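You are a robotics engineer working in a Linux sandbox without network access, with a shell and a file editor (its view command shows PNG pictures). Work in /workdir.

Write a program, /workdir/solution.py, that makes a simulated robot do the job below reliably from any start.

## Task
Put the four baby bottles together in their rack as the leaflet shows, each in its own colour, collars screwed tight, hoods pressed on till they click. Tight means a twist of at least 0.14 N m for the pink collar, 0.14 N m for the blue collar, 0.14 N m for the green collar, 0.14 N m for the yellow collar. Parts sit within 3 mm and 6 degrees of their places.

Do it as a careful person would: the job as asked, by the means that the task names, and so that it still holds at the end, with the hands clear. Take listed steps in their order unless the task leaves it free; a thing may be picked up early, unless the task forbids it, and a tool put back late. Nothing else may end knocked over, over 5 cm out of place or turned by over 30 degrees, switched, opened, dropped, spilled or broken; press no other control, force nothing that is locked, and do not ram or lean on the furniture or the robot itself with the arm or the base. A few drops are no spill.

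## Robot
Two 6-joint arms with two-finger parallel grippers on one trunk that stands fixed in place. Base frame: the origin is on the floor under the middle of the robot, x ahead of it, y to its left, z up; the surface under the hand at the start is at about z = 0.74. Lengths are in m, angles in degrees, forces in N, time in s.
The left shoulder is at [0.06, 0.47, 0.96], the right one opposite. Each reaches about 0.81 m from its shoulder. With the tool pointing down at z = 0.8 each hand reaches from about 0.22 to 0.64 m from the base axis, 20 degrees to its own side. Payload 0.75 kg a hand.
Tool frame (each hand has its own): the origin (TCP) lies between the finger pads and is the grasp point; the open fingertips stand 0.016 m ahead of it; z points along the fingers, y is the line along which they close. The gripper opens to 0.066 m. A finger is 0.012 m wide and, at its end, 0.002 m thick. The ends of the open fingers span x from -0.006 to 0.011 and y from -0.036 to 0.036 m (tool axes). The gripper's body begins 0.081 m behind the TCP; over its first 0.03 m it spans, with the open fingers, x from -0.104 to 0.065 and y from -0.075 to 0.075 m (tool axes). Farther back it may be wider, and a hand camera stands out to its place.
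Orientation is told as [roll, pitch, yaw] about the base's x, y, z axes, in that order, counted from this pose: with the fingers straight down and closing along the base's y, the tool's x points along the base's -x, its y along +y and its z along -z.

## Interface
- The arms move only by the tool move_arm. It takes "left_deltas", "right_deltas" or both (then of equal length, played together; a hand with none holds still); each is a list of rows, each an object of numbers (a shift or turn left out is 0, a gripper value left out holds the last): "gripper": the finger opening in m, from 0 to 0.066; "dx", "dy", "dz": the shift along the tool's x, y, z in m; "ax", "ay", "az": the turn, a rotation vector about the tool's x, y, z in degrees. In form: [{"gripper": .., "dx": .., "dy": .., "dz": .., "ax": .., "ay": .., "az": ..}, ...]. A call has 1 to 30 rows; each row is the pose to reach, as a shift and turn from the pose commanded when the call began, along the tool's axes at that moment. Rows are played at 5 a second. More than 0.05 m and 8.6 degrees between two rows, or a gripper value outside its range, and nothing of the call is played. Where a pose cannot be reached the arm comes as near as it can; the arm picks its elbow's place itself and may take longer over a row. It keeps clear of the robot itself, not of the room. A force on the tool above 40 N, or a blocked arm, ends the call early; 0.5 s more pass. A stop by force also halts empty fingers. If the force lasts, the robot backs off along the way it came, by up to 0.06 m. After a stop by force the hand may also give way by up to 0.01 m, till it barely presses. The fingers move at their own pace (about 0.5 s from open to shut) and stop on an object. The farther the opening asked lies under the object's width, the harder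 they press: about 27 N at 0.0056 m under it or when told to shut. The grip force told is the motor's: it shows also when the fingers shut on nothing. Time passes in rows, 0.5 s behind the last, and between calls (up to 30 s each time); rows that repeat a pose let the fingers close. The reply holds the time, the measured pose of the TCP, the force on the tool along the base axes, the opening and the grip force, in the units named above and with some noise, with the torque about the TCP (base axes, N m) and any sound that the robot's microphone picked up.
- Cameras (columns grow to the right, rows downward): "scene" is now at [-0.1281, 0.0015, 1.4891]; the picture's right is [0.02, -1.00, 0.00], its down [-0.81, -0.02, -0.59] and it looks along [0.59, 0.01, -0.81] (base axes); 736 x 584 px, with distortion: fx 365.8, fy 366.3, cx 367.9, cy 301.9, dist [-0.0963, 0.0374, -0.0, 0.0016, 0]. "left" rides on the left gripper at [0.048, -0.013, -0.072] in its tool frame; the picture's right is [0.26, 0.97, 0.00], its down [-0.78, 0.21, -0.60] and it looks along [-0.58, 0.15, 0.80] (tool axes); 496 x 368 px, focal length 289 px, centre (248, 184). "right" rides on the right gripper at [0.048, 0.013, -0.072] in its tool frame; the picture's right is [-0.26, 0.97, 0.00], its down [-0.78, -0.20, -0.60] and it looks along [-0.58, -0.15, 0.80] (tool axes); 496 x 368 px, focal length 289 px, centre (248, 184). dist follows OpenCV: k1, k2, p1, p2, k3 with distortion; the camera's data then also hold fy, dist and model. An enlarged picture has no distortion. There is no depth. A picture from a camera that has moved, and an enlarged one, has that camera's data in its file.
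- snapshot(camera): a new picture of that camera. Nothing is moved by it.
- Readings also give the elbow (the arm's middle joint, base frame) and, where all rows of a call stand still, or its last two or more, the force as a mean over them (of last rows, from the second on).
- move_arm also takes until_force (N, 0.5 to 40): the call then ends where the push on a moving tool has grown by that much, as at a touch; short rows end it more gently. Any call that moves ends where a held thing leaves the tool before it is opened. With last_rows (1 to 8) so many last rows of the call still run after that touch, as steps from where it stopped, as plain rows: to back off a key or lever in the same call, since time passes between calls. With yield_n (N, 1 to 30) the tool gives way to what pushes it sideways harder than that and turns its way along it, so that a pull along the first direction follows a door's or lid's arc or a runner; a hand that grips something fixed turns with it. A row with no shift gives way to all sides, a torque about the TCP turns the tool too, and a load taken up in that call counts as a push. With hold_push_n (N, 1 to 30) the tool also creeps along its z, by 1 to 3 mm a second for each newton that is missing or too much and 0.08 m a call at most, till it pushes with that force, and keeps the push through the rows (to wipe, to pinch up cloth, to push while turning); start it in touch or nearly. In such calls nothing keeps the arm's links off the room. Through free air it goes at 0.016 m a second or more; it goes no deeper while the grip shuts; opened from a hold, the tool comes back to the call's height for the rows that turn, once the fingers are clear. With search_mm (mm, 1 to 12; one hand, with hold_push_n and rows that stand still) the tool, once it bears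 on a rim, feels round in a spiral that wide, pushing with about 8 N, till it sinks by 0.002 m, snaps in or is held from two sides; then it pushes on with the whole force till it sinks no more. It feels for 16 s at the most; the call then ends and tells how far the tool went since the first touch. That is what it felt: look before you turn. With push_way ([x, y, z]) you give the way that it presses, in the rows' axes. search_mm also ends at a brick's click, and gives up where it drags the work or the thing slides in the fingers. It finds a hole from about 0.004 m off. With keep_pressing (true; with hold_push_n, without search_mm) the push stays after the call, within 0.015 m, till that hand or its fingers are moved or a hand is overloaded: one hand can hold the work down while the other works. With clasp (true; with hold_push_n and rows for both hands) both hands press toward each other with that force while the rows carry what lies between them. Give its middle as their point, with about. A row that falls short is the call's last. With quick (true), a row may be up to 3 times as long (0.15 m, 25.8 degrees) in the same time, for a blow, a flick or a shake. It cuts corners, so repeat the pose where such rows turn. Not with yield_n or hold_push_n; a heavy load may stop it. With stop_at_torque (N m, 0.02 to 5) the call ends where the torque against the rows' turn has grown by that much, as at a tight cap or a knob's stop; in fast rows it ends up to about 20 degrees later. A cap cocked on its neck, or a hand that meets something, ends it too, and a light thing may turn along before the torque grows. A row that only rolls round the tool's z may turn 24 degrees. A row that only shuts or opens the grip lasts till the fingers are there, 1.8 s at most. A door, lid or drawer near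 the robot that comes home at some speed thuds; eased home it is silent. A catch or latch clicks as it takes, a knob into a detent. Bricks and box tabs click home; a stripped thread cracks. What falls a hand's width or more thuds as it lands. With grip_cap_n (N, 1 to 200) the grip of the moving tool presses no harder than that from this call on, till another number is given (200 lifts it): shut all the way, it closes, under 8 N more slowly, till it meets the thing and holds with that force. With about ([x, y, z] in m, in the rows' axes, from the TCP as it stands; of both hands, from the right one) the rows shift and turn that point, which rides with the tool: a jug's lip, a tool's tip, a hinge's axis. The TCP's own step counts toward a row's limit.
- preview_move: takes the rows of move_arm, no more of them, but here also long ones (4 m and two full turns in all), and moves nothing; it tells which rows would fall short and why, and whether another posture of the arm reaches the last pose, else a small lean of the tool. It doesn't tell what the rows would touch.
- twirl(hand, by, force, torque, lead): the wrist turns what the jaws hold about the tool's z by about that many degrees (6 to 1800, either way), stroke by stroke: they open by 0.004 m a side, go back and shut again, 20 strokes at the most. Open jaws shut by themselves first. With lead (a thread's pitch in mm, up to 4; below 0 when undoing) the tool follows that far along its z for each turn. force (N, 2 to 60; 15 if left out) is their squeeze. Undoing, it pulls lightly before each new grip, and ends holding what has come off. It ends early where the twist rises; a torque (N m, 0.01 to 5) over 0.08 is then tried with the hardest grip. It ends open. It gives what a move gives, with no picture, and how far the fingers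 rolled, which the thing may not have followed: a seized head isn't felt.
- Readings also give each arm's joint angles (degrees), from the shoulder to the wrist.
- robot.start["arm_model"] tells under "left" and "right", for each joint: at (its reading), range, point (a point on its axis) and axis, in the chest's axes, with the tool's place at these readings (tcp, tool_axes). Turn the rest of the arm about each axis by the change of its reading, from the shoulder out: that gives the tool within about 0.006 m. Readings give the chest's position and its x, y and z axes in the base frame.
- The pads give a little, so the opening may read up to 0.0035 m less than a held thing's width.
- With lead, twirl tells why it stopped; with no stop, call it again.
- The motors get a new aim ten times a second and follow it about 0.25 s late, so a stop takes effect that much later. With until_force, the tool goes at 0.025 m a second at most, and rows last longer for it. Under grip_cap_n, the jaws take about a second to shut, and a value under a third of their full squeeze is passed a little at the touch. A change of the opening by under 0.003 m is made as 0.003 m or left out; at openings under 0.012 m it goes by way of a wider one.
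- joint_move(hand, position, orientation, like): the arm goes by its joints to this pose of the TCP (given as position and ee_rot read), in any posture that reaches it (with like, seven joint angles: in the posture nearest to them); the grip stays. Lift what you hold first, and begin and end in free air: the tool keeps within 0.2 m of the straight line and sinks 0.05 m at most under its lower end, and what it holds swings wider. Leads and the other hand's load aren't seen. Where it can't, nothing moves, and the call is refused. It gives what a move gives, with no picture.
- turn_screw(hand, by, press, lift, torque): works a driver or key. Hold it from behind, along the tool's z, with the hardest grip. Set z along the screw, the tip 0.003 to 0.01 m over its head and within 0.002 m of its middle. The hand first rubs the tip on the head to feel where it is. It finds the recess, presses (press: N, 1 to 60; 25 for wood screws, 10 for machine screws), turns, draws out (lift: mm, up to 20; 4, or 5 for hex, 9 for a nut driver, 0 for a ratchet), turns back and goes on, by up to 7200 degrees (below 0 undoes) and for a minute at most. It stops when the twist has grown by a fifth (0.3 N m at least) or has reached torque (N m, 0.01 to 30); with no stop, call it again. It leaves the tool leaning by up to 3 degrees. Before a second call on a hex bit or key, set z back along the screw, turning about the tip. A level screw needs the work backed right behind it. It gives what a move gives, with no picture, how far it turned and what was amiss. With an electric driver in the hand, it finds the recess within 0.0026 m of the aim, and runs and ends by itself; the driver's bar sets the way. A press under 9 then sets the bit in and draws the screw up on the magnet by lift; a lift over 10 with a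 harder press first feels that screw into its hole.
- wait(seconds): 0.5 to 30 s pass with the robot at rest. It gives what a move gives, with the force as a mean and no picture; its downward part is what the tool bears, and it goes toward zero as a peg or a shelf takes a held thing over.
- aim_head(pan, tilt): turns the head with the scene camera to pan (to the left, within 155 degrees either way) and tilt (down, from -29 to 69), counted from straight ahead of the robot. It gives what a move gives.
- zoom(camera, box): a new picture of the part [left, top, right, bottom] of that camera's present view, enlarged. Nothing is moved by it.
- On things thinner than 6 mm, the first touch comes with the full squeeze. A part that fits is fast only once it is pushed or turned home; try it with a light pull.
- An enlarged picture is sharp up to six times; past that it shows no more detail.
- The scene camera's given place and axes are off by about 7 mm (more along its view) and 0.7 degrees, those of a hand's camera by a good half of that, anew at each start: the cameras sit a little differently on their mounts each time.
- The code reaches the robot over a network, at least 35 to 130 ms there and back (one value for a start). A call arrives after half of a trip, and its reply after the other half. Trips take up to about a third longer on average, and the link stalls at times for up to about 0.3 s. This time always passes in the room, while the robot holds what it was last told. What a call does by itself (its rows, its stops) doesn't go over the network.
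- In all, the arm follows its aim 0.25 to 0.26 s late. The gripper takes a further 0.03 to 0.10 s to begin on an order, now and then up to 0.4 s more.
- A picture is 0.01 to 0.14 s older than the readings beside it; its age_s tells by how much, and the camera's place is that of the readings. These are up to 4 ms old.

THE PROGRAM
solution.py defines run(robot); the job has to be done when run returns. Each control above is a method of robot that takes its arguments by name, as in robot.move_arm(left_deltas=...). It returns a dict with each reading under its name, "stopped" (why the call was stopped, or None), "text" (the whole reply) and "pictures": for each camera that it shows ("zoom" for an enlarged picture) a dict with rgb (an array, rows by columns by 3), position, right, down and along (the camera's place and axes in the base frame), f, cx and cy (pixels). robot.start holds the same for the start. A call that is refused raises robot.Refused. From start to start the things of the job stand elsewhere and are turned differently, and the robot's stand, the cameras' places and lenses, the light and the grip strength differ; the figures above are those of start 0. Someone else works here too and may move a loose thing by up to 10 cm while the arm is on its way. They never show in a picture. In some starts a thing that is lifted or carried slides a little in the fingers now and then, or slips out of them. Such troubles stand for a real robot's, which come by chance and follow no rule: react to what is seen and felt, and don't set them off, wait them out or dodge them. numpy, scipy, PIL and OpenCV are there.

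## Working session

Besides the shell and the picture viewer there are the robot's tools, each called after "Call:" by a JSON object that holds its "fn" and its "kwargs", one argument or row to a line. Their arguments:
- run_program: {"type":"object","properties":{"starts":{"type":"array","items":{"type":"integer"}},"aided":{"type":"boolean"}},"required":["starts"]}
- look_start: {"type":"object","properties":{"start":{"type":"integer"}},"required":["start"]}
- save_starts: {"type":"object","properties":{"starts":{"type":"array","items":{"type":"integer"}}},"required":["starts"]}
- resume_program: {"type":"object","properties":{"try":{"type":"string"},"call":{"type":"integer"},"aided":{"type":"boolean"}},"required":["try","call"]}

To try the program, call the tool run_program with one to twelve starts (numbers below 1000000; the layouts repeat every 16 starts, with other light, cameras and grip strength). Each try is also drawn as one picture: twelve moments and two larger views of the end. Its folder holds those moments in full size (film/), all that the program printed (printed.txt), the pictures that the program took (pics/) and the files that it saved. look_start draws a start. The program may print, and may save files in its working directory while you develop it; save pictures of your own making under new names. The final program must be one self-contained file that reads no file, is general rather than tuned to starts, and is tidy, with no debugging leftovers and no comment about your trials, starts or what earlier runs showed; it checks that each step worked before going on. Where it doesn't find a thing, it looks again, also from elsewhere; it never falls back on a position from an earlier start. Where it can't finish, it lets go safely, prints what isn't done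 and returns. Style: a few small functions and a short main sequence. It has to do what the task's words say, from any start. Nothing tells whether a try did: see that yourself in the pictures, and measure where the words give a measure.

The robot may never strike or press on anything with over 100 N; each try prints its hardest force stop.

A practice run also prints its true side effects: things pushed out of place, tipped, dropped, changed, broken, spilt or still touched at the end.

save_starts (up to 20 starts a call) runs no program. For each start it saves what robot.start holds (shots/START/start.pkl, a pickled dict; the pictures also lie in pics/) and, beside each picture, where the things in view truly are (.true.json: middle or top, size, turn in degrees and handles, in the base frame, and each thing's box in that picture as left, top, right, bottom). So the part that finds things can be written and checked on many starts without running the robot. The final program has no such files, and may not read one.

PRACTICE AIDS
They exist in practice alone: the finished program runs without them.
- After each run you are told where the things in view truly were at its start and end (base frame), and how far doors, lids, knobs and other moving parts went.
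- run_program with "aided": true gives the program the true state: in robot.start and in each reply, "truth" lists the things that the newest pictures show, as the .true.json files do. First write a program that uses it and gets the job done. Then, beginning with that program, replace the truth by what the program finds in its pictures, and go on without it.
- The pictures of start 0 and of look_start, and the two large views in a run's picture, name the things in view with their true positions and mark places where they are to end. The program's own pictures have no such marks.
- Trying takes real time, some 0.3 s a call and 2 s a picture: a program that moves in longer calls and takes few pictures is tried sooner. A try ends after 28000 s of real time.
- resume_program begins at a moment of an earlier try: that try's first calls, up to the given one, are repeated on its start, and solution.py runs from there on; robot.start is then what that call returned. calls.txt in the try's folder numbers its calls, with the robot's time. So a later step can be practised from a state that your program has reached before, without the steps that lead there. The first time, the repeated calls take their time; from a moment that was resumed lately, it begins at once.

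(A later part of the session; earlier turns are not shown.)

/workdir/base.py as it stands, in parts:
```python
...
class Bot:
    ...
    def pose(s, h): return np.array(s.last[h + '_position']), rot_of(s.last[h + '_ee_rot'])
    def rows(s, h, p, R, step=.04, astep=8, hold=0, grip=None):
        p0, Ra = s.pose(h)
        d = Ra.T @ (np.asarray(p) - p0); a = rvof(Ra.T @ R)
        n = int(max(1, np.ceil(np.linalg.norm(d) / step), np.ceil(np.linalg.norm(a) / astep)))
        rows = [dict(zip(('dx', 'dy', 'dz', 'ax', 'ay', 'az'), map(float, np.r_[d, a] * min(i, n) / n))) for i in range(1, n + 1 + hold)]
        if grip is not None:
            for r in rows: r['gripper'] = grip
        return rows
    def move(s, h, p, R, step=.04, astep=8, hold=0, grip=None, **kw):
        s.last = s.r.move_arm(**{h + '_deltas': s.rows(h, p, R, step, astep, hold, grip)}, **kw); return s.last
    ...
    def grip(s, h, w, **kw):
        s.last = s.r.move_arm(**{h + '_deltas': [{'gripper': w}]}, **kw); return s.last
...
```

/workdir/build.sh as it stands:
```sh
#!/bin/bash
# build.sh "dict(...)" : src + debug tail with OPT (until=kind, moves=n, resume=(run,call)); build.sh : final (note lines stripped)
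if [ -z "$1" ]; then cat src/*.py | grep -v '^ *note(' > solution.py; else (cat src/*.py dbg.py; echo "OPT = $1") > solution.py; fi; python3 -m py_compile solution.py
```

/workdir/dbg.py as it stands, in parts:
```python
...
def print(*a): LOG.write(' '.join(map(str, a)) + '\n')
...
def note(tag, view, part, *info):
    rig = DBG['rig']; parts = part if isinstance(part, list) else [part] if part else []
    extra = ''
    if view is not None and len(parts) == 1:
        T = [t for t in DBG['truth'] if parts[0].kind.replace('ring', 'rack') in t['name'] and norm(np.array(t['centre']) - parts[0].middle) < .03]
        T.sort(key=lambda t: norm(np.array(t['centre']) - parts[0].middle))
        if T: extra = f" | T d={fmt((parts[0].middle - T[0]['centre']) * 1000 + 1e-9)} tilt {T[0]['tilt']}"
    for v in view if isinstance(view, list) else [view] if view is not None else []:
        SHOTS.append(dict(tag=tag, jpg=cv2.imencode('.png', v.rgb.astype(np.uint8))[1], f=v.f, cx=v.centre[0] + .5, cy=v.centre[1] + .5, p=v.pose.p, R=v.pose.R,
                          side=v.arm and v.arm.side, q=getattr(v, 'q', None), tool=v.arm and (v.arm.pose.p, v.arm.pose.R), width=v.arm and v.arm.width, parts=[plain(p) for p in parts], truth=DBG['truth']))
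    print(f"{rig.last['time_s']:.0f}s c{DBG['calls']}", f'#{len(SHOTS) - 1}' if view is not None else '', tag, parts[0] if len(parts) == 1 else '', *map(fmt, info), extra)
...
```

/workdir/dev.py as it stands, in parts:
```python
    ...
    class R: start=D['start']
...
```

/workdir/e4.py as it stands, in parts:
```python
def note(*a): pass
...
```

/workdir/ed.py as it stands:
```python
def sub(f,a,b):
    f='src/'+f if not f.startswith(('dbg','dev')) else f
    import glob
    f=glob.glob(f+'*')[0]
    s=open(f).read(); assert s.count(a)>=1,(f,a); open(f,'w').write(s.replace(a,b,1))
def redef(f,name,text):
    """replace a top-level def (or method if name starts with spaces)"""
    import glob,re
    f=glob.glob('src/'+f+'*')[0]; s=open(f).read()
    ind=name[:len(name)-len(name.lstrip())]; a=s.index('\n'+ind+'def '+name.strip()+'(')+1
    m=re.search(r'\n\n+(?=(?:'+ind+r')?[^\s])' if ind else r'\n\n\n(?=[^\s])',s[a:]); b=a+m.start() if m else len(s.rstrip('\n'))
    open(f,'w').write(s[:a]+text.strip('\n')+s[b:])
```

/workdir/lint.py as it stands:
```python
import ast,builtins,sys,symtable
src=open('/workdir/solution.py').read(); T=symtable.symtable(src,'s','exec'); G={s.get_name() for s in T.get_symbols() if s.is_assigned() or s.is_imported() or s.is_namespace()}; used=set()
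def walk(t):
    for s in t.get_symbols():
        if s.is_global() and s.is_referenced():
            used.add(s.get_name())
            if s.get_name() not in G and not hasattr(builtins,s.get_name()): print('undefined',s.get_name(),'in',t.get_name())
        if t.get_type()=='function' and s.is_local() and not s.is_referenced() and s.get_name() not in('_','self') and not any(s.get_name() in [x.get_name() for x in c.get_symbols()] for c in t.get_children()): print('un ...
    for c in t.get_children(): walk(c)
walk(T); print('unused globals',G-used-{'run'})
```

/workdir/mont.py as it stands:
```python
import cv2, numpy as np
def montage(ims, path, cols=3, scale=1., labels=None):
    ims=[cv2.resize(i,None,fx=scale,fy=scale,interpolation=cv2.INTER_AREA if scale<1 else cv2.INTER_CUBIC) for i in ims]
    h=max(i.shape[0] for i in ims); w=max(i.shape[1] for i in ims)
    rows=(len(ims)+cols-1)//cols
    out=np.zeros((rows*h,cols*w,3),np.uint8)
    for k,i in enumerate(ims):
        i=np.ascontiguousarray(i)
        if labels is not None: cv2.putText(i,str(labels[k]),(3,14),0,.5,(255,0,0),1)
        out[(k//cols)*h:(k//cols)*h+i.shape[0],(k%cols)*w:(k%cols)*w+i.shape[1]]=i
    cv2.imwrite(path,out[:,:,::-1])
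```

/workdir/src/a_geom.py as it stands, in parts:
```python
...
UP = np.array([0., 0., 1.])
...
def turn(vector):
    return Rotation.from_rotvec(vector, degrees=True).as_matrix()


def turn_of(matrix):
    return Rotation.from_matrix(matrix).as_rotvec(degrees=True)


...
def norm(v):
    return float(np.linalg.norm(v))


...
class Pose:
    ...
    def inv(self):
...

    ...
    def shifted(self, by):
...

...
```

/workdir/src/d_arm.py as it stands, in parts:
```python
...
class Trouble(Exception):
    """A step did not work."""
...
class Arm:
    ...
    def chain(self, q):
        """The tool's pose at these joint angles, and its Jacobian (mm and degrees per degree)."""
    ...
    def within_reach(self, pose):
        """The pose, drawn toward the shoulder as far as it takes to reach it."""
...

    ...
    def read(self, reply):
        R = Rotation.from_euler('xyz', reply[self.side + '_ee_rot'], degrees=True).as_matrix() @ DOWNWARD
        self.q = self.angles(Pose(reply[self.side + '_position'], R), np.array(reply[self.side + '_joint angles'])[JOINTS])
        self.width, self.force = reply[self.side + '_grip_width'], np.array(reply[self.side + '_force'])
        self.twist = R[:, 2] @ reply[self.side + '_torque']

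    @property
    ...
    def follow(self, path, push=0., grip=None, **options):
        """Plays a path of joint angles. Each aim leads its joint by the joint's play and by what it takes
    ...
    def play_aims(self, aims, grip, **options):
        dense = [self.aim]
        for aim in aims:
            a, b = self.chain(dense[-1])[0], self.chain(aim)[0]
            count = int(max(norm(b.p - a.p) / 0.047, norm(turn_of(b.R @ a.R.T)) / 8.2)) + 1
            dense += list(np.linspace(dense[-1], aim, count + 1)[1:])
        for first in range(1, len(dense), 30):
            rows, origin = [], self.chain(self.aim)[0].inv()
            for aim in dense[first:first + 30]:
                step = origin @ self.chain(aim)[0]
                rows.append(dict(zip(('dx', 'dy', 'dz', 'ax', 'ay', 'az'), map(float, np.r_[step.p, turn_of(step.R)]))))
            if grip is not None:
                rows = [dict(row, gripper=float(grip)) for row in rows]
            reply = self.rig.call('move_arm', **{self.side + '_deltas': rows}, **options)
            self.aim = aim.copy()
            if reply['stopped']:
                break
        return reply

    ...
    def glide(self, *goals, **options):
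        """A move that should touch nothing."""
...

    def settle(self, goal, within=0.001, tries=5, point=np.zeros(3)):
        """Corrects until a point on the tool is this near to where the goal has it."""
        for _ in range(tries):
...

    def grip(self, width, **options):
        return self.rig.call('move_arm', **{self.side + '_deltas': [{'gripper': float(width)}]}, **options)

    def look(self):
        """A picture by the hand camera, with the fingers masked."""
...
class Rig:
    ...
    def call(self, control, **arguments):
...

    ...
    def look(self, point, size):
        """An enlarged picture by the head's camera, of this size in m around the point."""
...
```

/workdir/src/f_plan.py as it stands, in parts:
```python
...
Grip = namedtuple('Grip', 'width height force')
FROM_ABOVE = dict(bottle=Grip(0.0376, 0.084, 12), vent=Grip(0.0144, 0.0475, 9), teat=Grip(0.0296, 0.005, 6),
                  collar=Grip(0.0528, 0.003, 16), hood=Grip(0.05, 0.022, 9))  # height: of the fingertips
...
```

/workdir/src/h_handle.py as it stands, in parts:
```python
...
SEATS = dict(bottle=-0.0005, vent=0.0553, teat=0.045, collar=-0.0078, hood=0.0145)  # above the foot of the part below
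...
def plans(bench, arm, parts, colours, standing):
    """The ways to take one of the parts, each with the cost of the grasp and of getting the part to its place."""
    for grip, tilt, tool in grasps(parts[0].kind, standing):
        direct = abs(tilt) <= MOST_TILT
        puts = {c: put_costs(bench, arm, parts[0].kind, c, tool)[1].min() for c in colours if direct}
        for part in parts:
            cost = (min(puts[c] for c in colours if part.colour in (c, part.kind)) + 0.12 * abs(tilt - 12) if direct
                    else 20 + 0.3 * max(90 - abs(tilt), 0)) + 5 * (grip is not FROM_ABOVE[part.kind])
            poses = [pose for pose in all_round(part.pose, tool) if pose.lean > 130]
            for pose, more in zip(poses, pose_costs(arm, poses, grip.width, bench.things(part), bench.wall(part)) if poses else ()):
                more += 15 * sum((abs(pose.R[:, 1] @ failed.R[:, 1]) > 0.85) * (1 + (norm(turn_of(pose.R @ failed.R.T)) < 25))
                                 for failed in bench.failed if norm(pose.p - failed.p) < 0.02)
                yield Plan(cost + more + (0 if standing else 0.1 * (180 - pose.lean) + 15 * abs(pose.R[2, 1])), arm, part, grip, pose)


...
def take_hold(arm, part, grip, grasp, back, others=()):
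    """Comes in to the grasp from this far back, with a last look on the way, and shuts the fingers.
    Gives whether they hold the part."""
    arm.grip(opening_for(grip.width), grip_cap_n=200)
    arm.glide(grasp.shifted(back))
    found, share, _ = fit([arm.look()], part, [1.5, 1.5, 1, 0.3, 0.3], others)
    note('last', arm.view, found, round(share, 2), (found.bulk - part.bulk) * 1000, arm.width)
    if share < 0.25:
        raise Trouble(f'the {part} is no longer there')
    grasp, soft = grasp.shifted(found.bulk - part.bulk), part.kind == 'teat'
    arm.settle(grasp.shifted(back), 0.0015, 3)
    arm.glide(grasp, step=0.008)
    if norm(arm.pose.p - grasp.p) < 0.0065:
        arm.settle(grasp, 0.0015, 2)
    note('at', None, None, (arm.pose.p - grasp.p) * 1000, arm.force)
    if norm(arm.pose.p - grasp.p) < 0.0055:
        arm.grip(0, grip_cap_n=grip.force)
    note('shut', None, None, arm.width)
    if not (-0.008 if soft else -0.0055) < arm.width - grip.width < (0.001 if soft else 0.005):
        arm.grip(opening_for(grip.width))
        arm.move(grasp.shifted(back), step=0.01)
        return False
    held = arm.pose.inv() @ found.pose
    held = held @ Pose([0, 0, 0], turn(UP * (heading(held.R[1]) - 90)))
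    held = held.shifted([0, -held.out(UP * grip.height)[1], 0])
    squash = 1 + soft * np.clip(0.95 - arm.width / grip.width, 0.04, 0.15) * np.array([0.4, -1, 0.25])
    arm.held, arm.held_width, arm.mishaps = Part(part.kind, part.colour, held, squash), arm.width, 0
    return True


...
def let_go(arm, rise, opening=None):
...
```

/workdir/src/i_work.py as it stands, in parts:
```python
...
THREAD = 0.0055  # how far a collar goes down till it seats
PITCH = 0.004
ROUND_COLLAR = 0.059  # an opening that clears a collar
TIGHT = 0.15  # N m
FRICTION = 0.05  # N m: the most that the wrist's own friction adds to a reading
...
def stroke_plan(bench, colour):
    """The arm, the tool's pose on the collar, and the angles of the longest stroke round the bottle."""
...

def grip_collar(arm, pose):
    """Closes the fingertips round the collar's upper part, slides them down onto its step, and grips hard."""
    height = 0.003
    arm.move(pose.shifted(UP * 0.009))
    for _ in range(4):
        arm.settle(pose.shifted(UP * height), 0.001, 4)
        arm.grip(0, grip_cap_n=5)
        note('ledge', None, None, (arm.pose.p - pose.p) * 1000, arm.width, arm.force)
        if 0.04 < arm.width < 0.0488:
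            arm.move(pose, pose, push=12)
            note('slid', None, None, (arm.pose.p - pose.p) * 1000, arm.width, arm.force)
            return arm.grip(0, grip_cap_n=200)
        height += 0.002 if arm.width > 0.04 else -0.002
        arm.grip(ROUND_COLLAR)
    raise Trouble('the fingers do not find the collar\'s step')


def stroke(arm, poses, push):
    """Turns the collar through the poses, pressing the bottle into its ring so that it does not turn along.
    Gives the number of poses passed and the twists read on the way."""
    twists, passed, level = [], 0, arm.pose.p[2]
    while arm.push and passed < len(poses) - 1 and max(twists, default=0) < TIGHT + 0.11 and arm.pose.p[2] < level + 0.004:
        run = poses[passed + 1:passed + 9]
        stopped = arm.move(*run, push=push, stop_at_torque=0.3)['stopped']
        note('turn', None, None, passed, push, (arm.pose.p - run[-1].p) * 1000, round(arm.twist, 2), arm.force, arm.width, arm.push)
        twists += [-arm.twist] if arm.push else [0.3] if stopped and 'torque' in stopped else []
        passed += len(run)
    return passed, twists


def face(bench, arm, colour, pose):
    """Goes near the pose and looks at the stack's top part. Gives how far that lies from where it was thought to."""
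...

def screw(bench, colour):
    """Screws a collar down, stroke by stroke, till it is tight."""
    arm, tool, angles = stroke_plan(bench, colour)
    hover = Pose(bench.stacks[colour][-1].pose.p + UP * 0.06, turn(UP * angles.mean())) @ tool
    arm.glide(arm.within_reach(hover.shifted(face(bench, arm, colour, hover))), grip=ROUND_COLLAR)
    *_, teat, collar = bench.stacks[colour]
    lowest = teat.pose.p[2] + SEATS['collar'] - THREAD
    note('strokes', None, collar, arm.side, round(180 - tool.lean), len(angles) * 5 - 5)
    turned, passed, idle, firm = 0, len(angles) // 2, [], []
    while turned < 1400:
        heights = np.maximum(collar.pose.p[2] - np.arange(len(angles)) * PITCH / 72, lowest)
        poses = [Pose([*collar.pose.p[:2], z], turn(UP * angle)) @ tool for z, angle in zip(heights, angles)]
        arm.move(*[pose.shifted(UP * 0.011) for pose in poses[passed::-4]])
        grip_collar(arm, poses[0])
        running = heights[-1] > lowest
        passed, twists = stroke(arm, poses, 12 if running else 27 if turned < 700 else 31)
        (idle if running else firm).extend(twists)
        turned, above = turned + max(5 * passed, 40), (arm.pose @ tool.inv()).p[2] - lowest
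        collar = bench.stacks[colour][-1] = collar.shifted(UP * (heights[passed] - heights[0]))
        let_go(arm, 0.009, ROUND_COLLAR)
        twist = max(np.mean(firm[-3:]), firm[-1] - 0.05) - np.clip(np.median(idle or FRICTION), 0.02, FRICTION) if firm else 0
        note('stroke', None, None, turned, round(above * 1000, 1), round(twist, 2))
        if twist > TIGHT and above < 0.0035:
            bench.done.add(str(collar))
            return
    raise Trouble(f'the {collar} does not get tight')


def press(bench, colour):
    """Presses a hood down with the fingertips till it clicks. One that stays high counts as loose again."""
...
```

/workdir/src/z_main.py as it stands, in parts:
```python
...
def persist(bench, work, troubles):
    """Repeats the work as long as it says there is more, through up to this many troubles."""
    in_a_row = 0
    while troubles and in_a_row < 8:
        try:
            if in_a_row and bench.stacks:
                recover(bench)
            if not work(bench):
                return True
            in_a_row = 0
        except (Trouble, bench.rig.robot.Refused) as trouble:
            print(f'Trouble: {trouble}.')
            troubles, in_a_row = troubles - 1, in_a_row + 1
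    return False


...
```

```bash
cd /workdir && sed -n 651,697p runs/021_start17/log.txt | cut -c1-170; echo; sed -n 220,246p runs/021_start25/log.txt | cut -c1-150; echo; sed -n 204,222p runs/021_start27/log.txt | cut -c1-150; echo; sed -n 82,94p runs/021_start21/log.txt | cut -c1-150;  sed -n 318,340p runs/021_start21/log.txt | cut -c1-150
```

```text
== hood t=1888 call 1332 cpu 122
1891s c1334 #231 examine blue hood (0 0.743 0.80 1.00) [0.283 0.686 0.337] 
1891s c1334  plan blue hood left 4.2 30 0.05 30 
1894s c1338 #232 last blue hood 0.75 [-0.339 0.412 0.549] 0.0658 
1896s c1339  at  [-0.2 -1.4 -0.3] [2.5 -1.7 2.5] 
1898s c1340  shut  0.0502 
1900s c1342 #233 hold blue hood 0.86 [-0.292 0.173 0.746] 0.86 [-0.244 0.016 1.034] [-0.4 -1.4 0.0] 0.0502 
1902s c1344 #234 hold blue hood 0.82 [-0.018 -0.218 0.215] 0.82 [-0.047 -0.319 0.347] [-0.181 -0.621 0.000] 0.0502 
1902s c1344  refine  h [-1.054 0.782 -0.246 0.552 0.140 0.109 -0.041] 
1902s c1344 #235 locate blue collar 0.39 [-0.638 -0.282 0.028]  | T d=[-0.1 2.6 0.3] tilt 0
Trouble: the rack is not where it was.
1907s c1348  refine  rhrcrhrh [1.1 -1.4 -0.2 -0.3 0.0 -0.0 -0.0] 
1907s c1348 #238 survey  0 of 0 4 
== hood t=1907 call 1348 cpu 124
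1912s c1350 #239 hold blue hood 0.88 [-0.020 -0.070 -0.002] 0.88 [0.447 -0.114 -0.114] [-0.4 -1.4 0.0] 0.0502 
1912s c1350  refine  rh [-0.1 0.6 -0.2 1.7 0.1 -0.1 0.1] 
1912s c1350 #240 locate blue collar 0.26 [-2.0 0.6 -0.1]  | T d=[0.6 3.9 0.2] tilt 0
1916s c1353  above  [-0.1 -0.4 46.6] 
1921s c1357 #241 down blue hood [0.4 -0.3 2.8] [-4.6 4.5 7.2] 
1925s c1362 #242 seat blue hood 0.62 0.72 [7.2 3.3 0.3] 9.7 
1928s c1364 #243 seat blue hood 0.68 0.78 [9.3 0.7 -2.1] 9.6 
Trouble: the hood does not sit on the blue stack.
1936s c1371  refine  rhrrhrh [0.4 -0.5 -0.2 -1.5 0.0 -0.0 -0.0] 
1936s c1371 #246 survey  1 of 0 4 
== hood t=1936 call 1371 cpu 126
1942s c1373 #247 examine blue hood (13 0.850 0.83 1.00) [1.4 -0.0 0.8] 
1942s c1373  plan blue hood right 56.3 13 0.05 25 
1944s c1376 #248 last blue hood 0.8 [-0.487 -0.265 0.176] 0.066 
1947s c1378  at  [0.833 0.676 -0.308] [8.7 8.3 0.0] 
1948s c1379  shut  0.051 
1950s c1381 #249 hold blue hood 0.85 [-1.7 -0.6 0.4] 0.85 [-2.8 -0.5 1.2] [-0.132 -0.363 -0.000] 0.051 
1953s c1383 #250 hold blue hood 0.83 [0.026 0.467 0.167] 0.86 [-2.6 0.3 1.0] [0.5 6.6 0.0] 0.051 
1953s c1383  refine  hrch [-0.230 -0.000 -0.108 -0.439 0.149 0.074 -0.029] 
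1953s c1383 #251 locate blue collar 0.7 [-1.7 -0.2 -0.2]  | T d=[-0.407 0.994 0.197] tilt 0
1957s c1386  above  [-0.3 -0.2 47.0] 
1961s c1390 #252 down blue hood [-0.653 -0.377 -0.136] [0.5 0.1 6.3] 
1966s c1395 #253 seat blue hood 0.89 0.99 [0.597 -0.034 0.324] 0.5 
1966s c1395  refine  hh [0.020 -0.233 0.004 0.348 -0.046 -0.003 0.023] 
== end t=1966 call 1395 cpu 128
1968s c1397  refine  rhrh [-0.145 0.133 -0.265 0.001 -0.179 -0.175 0.013] 
1968s c1397 #254 locate blue hood 0.87 [-0.268 -0.227 0.100] 
1975s c1403  press  right 15 6 [0.2 -1.3 1.5] [0.0 -3.3 13.3] False 6 
   ! move_arm ['heard: snap'] None
1976s c1404  press  right 15 12 [1.145 -1.104 0.535] [1.1 -1.1 21.7] True 12 
== end t=1978 call 1405 cpu 128
1985s c1412  refine  rhrhrhrh [0.234 0.090 -0.236 -0.001 -0.000 -0.000 0.000] 
1985s c1412 #257 survey  0 of 0 3 

537s c400 #123 seat teat 0.98 1.08 [-0.434 -0.624 0.591] 0.3  | T d=[0.682 -0.103 -0.473] tilt 0
537s c400  refine  rtr [-0.397 -0.783 -0.409 0.356 0.106 0.174 0.049] 
== teat t=537 call 400 cpu 65
542s c402 #124 examine teat (0 0.741 1.00 1.00) [0.7 0.1 -2.2]  | T d=[-1.057 0.278 0.812] tilt 0
542s c402  plan teat right 2.7 30 0.0296 30 
546s c406 #125 last teat 1 [0.2 0.1 -1.5] 0.0441  | T d=[-0.807 0.342 -0.734] tilt 0
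548s c407  at  [3.6 0.1 6.6] [-9.0 0.3 11.2] 
548s c407  shut  0.0441 
Trouble: the fingers do not get hold of the teat.
556s c416  refine  rtrtrtrv [-1.143 1.128 0.121 -0.603 0.005 0.001 0.000] 
556s c416 #128 survey  9 of 9 4 
== teat t=556 call 416 cpu 68
562s c418 #129 examine teat (0 0.741 0.92 1.00) [1.7 -0.5 -2.3]  | T d=[-0.062 -0.338 0.726] tilt 0
562s c418  plan teat right 20.6 45 0.0296 45 
566s c422 #130 last teat 0.9 [1.104 0.553 -1.020] 0.0441  | T d=[1.042 0.215 -0.293] tilt 0
569s c425  at  [-0.198 -1.237 -0.098] [-4.1 0.3 5.3] 
571s c426  shut  0.0318 
Trouble: the fingers do not get hold of the teat.
580s c435  refine  rtrtrtrv [0.014 0.009 0.108 0.017 0.004 0.001 0.000] 
580s c435 #133 survey  9 of 9 4 
== teat t=580 call 435 cpu 71
586s c437 #134 examine teat (0 0.741 0.87 0.94) [2.0 -1.9 -2.0]  | T d=[0.5 -3.1 1.0] tilt 0
586s c437  plan teat right 32.7 40 0.0296 40 
590s c441 #135 last teat 0.99 [0.221 -0.190 -0.976] 0.0441  | T d=[0.7 -3.2 0.0] tilt 0
593s c444  at  [2.5 -1.1 3.8] [3.2 -2.4 8.5] 
596s c445  shut  0.0245 
597s c447 #136 hold teat 0.82 [1.9 -0.2 0.1] 0.85 [3.3 -0.3 -1.1] [0.3 2.1 -0.0] 0.0245  | T d=[2.1 -3.6 -0.5] tilt 0

== teat t=504 call 387 cpu 62
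510s c389 #111 examine teat (0 0.742 1.00 1.00) [4.2 -3.4 -0.6]  | T d=[-4.4 -4.1 2.4] tilt 0
510s c389  plan teat right 12 40 0.0296 40 
518s c392 #112 examine teat (0 0.743 0.94 1.00) [-0.569 -0.222 0.194]  | T d=[-4.9 -4.3 2.6] tilt 0
518s c392  plan teat right 12 40 0.0296 40 
522s c396 #113 last teat 0 [0.000 0.000 0.000] 0.0439 
Trouble: the teat is no longer there.
529s c403  refine  rtrtrvrt [-0.816 0.562 -0.086 -0.461 0.002 -0.001 0.000] 
529s c403 #116 survey  9 of 9 6 
== teat t=529 call 403 cpu 65
535s c405 #117 examine teat (0 0.743 0.94 0.99) [3.6 -2.0 0.2]  | T d=[-4.9 -4.9 3.2] tilt 0
535s c405  plan teat right 11.3 40 0.0296 40 
539s c409 #118 last teat 0.98 [0.536 -0.073 -0.213] 0.0439  | T d=[-4.4 -5.0 3.0] tilt 0
541s c410  at  [0.573 0.381 -0.086] [-5.6 0.3 3.5] 
544s c411  shut  0.0249 
545s c413 #119 hold teat 0.86 [2.2 -0.3 -0.6] 0.88 [4.2 -0.5 -1.3] [0.3 -1.6 0.0] 0.0243  | T d=[-3.6 -5.0 2.1] tilt 1
551s c415 #120 hold teat 0.96 [0.725 -0.142 -0.372] 0.96 [1.184 -0.165 -0.474] [0.192 -0.703 0.000] 0.0243  | T d=[1.4 -1.1 -1.9] tilt 0
551s c415  refine  tv [0.620 -0.193 -0.008 0.267 0.006 -0.046 0.028] 
551s c415 #121 locate vent 0.79 [0.711 0.118 -0.097]  | T d=[-0.9 -2.4 -0.8] tilt 0

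220s c153 #47 seat pink bottle 0.85 0.95 [-0.625 0.513 -0.219] 0.1  | T d=[-0.341 0.569 -0.303] tilt 0
220s c153  refine  brrb [0.073 -0.459 -0.152 -0.201 0.121 0.008 -0.038] 
== bottle t=220 call 153 cpu 34
223s c155 #48 examine blue bottle (0 0.744 0.05 0.05) [0.102 0.215 0.657] 
Trouble: the blue bottle is not where it was.
230s c162  refine  rbrbrrb [-0.502 -1.008 0.007 -0.006 -0.001 -0.000 -0.000] 
230s c162 #51 survey  17 of 17 6 
== bottle t=230 call 162 cpu 37
236s c164 #52 examine blue bottle (0 0.743 0.81 0.96) [2.1 -0.6 0.4]  | T d=[1.046 -1.264 -0.639] tilt 0
236s c164  plan blue bottle left 3.1 35 0.0376 35 
239s c167 #53 last blue bottle 0.92 [-0.364 0.222 -0.363] 0.052  | T d=[0.682 -1.042 -1.002] tilt 0
244s c173  at  [0.3 1.8 -1.1] [-3.2 1.4 1.2] 
246s c174  shut  0.0385 
892s c635  stroke  400 1.9 0 
900s c639  ledge  [-0.6 -0.2 3.4] 0.0451 [11.2 9.2 0.3] 
901s c640  slid  [-0.043 -0.761 0.673] 0.0454 [8.6 6.1 20.8] 
905s c642  turn  0 12 [-1.9 -1.0 1.0] -0 [8.5 7.3 10.1] 0.0445 12 
907s c643  turn  8 12 [-1.6 0.7 0.8] -0.07 [-3.1 -4.0 14.8] 0.0445 12 
910s c646  stroke  480 1 0 
   ! move_arm [] stopped in row 1 (right hand): the held thing left the tool; the commanded pose is now the measured one
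   ? stopped in row 1 (right hand): the held thing left the tool; the commanded pose is now the measured one
920s c652  ledge  [-0.6 2.1 7.4] 0.029 [-2.7 -2.1 -0.6] 
926s c658  ledge  [-0.559 -0.093 -0.296] 0.0508 [-0.8 -2.1 0.2] 
932s c663  ledge  [-0.3 -0.9 5.0] 0.0435 [3.8 2.7 0.3] 
933s c664  slid  [-0.403 -0.767 0.848] 0.0439 [1.4 0.5 16.7] 
936s c666  turn  0 27 [-3.5 -1.8 0.5] -0.06 [4.2 2.8 19.8] 0.0435 27 
940s c667  turn  8 27 [-2.2 0.3 -0.3] -0.21 [-6.7 -7.6 24.9] 0.0435 27 
943s c670  stroke  560 -0.3 0.13 
956s c676  ledge  [-0.3 3.4 6.9] 0.0334 [8.7 7.5 3.7] 
962s c682  ledge  [-0.053 -0.078 0.683] 0.0451 [1.5 0.0 3.1] 
964s c683  slid  [-0.416 -0.588 0.201] 0.0453 [-2.0 -2.4 15.2] 
968s c685  turn  0 27 [-3.1 -2.5 0.6] -0.17 [10.0 8.7 21.7] 0.0447 27 
   ! move_arm [] stopped in row 8 (right hand): the torque grew by the amount asked; the commanded pose is now the measured one
972s c686  turn  8 27 [-1.6 0.9 0.3] 0.06 [3.3 4.6 4.7] 0.0447 0 
975s c689  stroke  640 0.3 0.22 
== collar t=975 call 689 cpu 79
```

View /workdir/runs/021_start17/film.png

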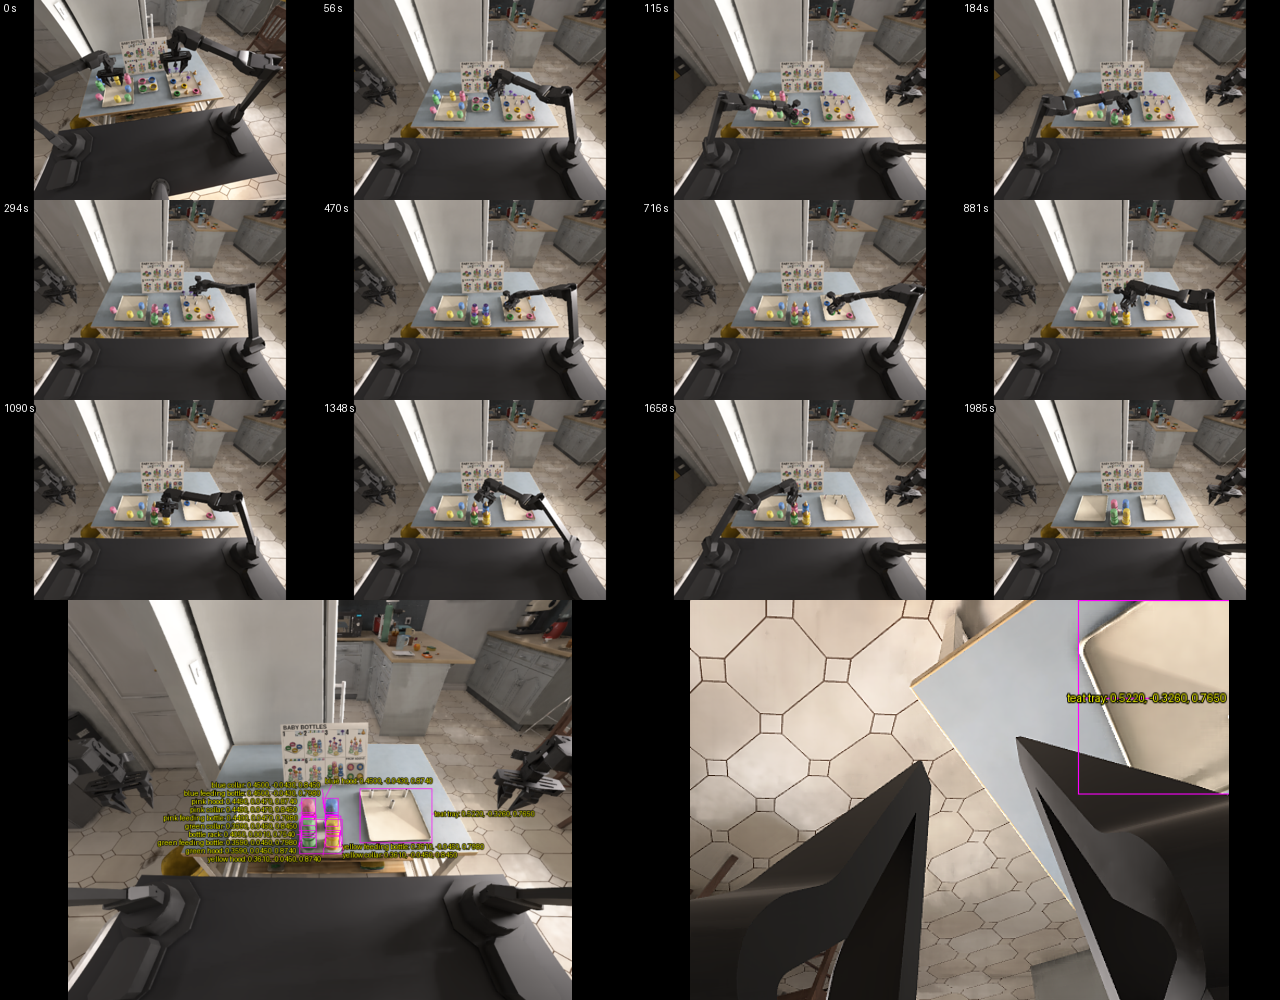

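```bash
cd /workdir && cat ed.py
cat > /tmp/e.py <<'EOF'
import sys; sys.path.insert(0,'/workdir')
from ed import *
sub('d', """        return self.rig.call('move_arm', **{self.side + '_deltas': [{'gripper': float(width)}]}, **options)
""", """        \"\"\"Moves the fingers, with each joint's aim in the middle of its play so that the hand keeps still.\"\"\"
        return self.follow([self.q] * 3, self.push, width, **options)
""")
sub('d', """                rows = [dict(row, gripper=float(grip)) for row in rows]
""", """                rows[min(1, len(rows) - 1)]['gripper'] = float(grip)
""")
sub('d', """        self.twist = R[:, 2] @ reply[self.side + '_torque']
""", """        self.twist = self.pose.R[2] @ R.T @ reply[self.side + '_torque']  # about the true upright
""")
sub('f', "teat=Grip(0.0296, 0.005, 6)", "teat=Grip(0.0296, 0.006, 6)")
sub('h', """                more += 15 * sum((abs(pose.R[:, 1] @ failed.R[:, 1]) > 0.85) * (1 + (norm(turn_of(pose.R @ failed.R.T)) < 25))
                                 for failed in bench.failed if norm(pose.p - failed.p) < 0.02)
""", """                more += sum(15 * (pose.R[:, 1] @ failed.R[:, 1]) ** 4 + 15 * (norm(turn_of(pose.R @ failed.R.T)) < 25)
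                            for failed in bench.failed if norm(pose.p - failed.p) < 0.02)
""")
redef('i', 'grip_collar', '''def grip_collar(arm, pose, ledge):
    """Closes the fingertips round the collar's upper part, slides them down onto its step, and grips hard.
    Takes how far the step is thought to lie above the pose, and gives how far it does."""
    for widest in (0.0468, 0.0468, 0.049, 0.049, 0.049, 0.054, 0.054):
        arm.settle(pose.shifted(UP * (ledge + 0.003)), 0.0018)
        arm.grip(0, grip_cap_n=5)
        height = arm.pose.p[2] - pose.p[2]
        note('ledge', None, None, round(ledge * 1000, 1), (arm.pose.p - pose.p) * 1000, arm.width, arm.force)
        if 0.04 < arm.width < widest:
            arm.move(pose, pose, push=12)
            note('slid', None, None, (arm.pose.p - pose.p) * 1000, arm.width, arm.force)
            arm.grip(0, grip_cap_n=200)
            return np.clip(arm.pose.p[2] - pose.p[2], -0.001, 0.0035)
        ledge = max(ledge, height - 0.0005) if arm.width > 0.04 else min(ledge, height - 0.005)
        arm.grip(ROUND_COLLAR)
    raise Trouble('the fingers do not find the collar\\'s step')
''')
redef('i', 'stroke', '''def stroke(arm, poses, push):
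    """Turns the collar through the poses, pressing the bottle into its ring so that it does not turn along.
    Gives the number of poses passed and the twists read on the way."""
    twists, passed, level = [], 0, arm.pose.p[2]
    while arm.push and passed < len(poses) - 1 and max(twists, default=0) < TIGHT + 0.11 and arm.pose.p[2] < level + 0.004:
        run = poses[passed + 1:passed + 9]
        stopped = arm.move(*run, push=push, stop_at_torque=0.3)['stopped'] or ''
        note('turn', None, None, passed, push, (arm.pose.p - run[-1].p) * 1000, round(arm.twist, 2), np.array(arm.rig.last[arm.side + '_torque']) @ arm.chain(arm.q)[0].R, arm.force, arm.width, arm.push)
        twists += [arm.twist] if arm.push else [0.3] if 'torque' in stopped else []
        passed += len(run) if arm.push else 0
    return passed, twists
''')
redef('i', 'screw', '''def screw(bench, colour):
    """Screws a collar down, stroke by stroke, till it is tight."""
    arm, tool, angles = stroke_plan(bench, colour)
    hover = Pose(bench.stacks[colour][-1].pose.p + UP * 0.06, turn(UP * angles.mean())) @ tool
    arm.glide(arm.within_reach(hover.shifted(face(bench, arm, colour, hover))), grip=ROUND_COLLAR)
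    *_, teat, collar = bench.stacks[colour]
    lowest = teat.pose.p[2] + SEATS['collar'] - THREAD
    note('strokes', None, collar, arm.side, round(180 - tool.lean), len(angles) * 5 - 5)
    turned, passed = (lowest + THREAD - collar.pose.p[2]) / PITCH * 360, len(angles) // 2
    ledge, push, idle, firm = 0.0005, 27, [], []
    while turned < 1500:
        heights = np.maximum(collar.pose.p[2] - np.arange(len(angles)) * PITCH / 72, lowest)
        poses = [Pose([*collar.pose.p[:2], z], turn(UP * angle)) @ tool for z, angle in zip(heights, angles)]
        arm.move(*[pose.shifted(UP * 0.011) for pose in poses[passed:0:-4] + poses[:1]])
        ledge, running = grip_collar(arm, poses[0], ledge), heights[-1] > lowest
        passed, twists = stroke(arm, poses, 12 if running else push)
        (idle if running else firm).extend(twists)
        if not running:
            push = np.clip(push + (2 if twists else -4), 19, 31)  # no twist is read after a stop by force
        turned, above = turned + max(5 * passed, 40), (arm.pose @ tool.inv()).p[2] - lowest
        collar = bench.stacks[colour][-1] = collar.shifted(UP * (heights[passed] - heights[0]))
        let_go(arm, 0.009, ROUND_COLLAR)
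        twist = max(np.mean(firm[-3:]), firm[-1] - 0.05) - np.clip(np.median(idle or FRICTION), 0.02, FRICTION) if firm else 0
        note('stroke', arm.look(), collar, round(turned), round(above * 1000, 1), round(twist, 2))
        if twist > TIGHT and turned > 530 and abs(above) < 0.0035:
            bench.done.add(str(collar))
            return
    raise Trouble(f'the {collar} does not get tight')
''')
sub('z', "in_a_row < 8", "in_a_row < 10")
EOF
python3 /tmp/e.py; grep -n "def run_data" -A12 dev.py; grep -n "def shot_view" -A8 dev.py
```

```text
def sub(f,a,b):
    f='src/'+f if not f.startswith(('dbg','dev')) else f
    import glob
    f=glob.glob(f+'*')[0]
    s=open(f).read(); assert s.count(a)>=1,(f,a); open(f,'w').write(s.replace(a,b,1))
def redef(f,name,text):
    """replace a top-level def (or method if name starts with spaces)"""
    import glob,re
    f=glob.glob('src/'+f+'*')[0]; s=open(f).read()
    ind=name[:len(name)-len(name.lstrip())]; a=s.index('\n'+ind+'def '+name.strip()+'(')+1
    m=re.search(r'\n\n+(?=(?:'+ind+r')?[^\s])' if ind else r'\n\n\n(?=[^\s])',s[a:]); b=a+m.start() if m else len(s.rstrip('\n'))
    open(f,'w').write(s[:a]+text.strip('\n')+s[b:])
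27:def run_data(name):
28-    D=pickle.load(open(glob.glob(f'/workdir/runs/{name}*/data.pkl')[0] if name[-1]=='_' else f'/workdir/runs/{name}/data.pkl','rb')); return D
29-def bench_of(D, call):
30-    class R: start=D['start']
31-    rig=Rig(R); bench=Bench(rig); S=D['states'][call]
32-    rig.errors, rig.head = S['errors'], D['head']
33-    for a, s in zip(rig.arms, S['arms']): a.__dict__.update(s); a.held = unplain(s['held']); a.q=a.aim.copy()
34-    bench.loose, bench.holders, bench.askew = ([unplain(p) for p in S[k]] for k in ('loose', 'holders', 'askew'))
35-    bench.stacks = {c: [unplain(p) for p in s] for c, s in S['stacks'].items()}; bench.edge, bench.done = S['edge'], S['done']
36-    return bench
24:def shot_view(s):
25-    if 'jpg' in s: s=dict(s,rgb=cv2.imdecode(s['jpg'],1))
26-    v=View(s,Pose(s['p'],s['R'])); v.tag=s['tag']; v.tool=s['tool'] and Pose(*s['tool']); v.side=s['side']; v.width=s.get('width'); v.q=s.get('q'); v.parts=[unplain(p) for p in s.get('parts',[])]; v.truth=s.get('truth'); return v
27-def run_data(name):
28-    D=pickle.load(open(glob.glob(f'/workdir/runs/{name}*/data.pkl')[0] if name[-1]=='_' else f'/workdir/runs/{name}/data.pkl','rb')); return D
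29-def bench_of(D, call):
30-    class R: start=D['start']
31-    rig=Rig(R); bench=Bench(rig); S=D['states'][call]
32-    rig.errors, rig.head = S['errors'], D['head']
```

```bash
cd /workdir && cat > /tmp/e.py <<'EOF'
import sys; sys.path.insert(0,'/workdir')
from ed import *
sub('d', """        \"\"\"Moves the fingers, with each joint's aim in the middle of its play so that the hand keeps still.\"\"\"
        return self.follow([self.q] * 3, self.push, width, **options)
""", """        return self.rig.call('move_arm', **{self.side + '_deltas': [{'gripper': float(width)}]}, **options)

    def shut(self, force):
        \"\"\"Shuts the fingers, with each joint's aim in the middle of its play so that the hand keeps still.\"\"\"
        self.follow([self.q, self.q])
        self.grip(0, grip_cap_n=force)
""")
sub('d', """                rows[min(1, len(rows) - 1)]['gripper'] = float(grip)
""", """                rows = [dict(row, gripper=float(grip)) for row in rows]
""")
sub('i', "arm.grip(0, grip_cap_n=5)", "arm.shut(5)")
sub('h', "arm.grip(0, grip_cap_n=grip.force)", "arm.shut(grip.force)")
sub('h', "note('shut', None, None, arm.width)", "note('shut', None, None, arm.width, (arm.pose.p - grasp.p) * 1000)")
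sub('i', "            push = np.clip(push + (2 if twists else -4), 19, 31)  # no twist is read after a stop by force\n",
 "            push = np.clip(push + (-4 if 'force' in str(bench.rig.last['stopped']) else 2), 19, 31)\n")
sub('dbg', "cv2.imencode('.png', v.rgb.astype(np.uint8))[1]", "cv2.imencode('.jpg', v.rgb.astype(np.uint8), [cv2.IMWRITE_JPEG_QUALITY, 94, cv2.IMWRITE_JPEG_SAMPLING_FACTOR, cv2.IMWRITE_JPEG_SAMPLING_FACTOR_444])[1]")
EOF
python3 /tmp/e.py; python3 -c "import cv2; print(cv2.IMWRITE_JPEG_SAMPLING_FACTOR_444)"; ./build.sh "dict()"; python3 lint.py | grep -v "unused local"; ls shots
```

```text
1118481
unused globals {'os', '_Bench'}
0
1
10
11
12
13
14
15
2
3
4
5
6
7
8
9
```

Call:
{"fn": "save_starts", "kwargs": {
  "starts": [17,33,49,65,81,97,113,129]
}}

```text
shots/17: start.pkl, pics/000_scene.true.json, pics/000_right.true.json, pics/000_left.true.json
shots/33: start.pkl, pics/000_scene.true.json, pics/000_right.true.json, pics/000_left.true.json
shots/49: start.pkl, pics/000_scene.true.json, pics/000_right.true.json, pics/000_left.true.json
shots/65: start.pkl, pics/000_scene.true.json, pics/000_right.true.json, pics/000_left.true.json
shots/81: start.pkl, pics/000_scene.true.json, pics/000_right.true.json, pics/000_left.true.json
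shots/97: start.pkl, pics/000_scene.true.json, pics/000_right.true.json, pics/000_left.true.json
shots/113: start.pkl, pics/000_scene.true.json, pics/000_right.true.json, pics/000_left.true.json
shots/129: start.pkl, pics/000_scene.true.json, pics/000_right.true.json, pics/000_left.true.json
```

```bash
cd /workdir && cat > /tmp/m.py <<'EOF'
import cv2, numpy as np
ims=[]
for s in [1,17,33,49,65,81,97,113,129,0,2,3,4,5,6,7,8,9,10,11,12,13,14,15]:
    im=cv2.imread(f'shots/{s}/pics/000_scene.png')[120:400,150:590]; im=cv2.resize(im,(330,210)); cv2.putText(im,str(s),(5,20),0,.7,(0,0,255),2); ims.append(im)
cv2.imwrite('v/a.png',np.vstack([np.hstack(ims[i:i+4]) for i in range(0,24,4)]))
EOF
python3 /tmp/m.py
```

```text
(no output)
```

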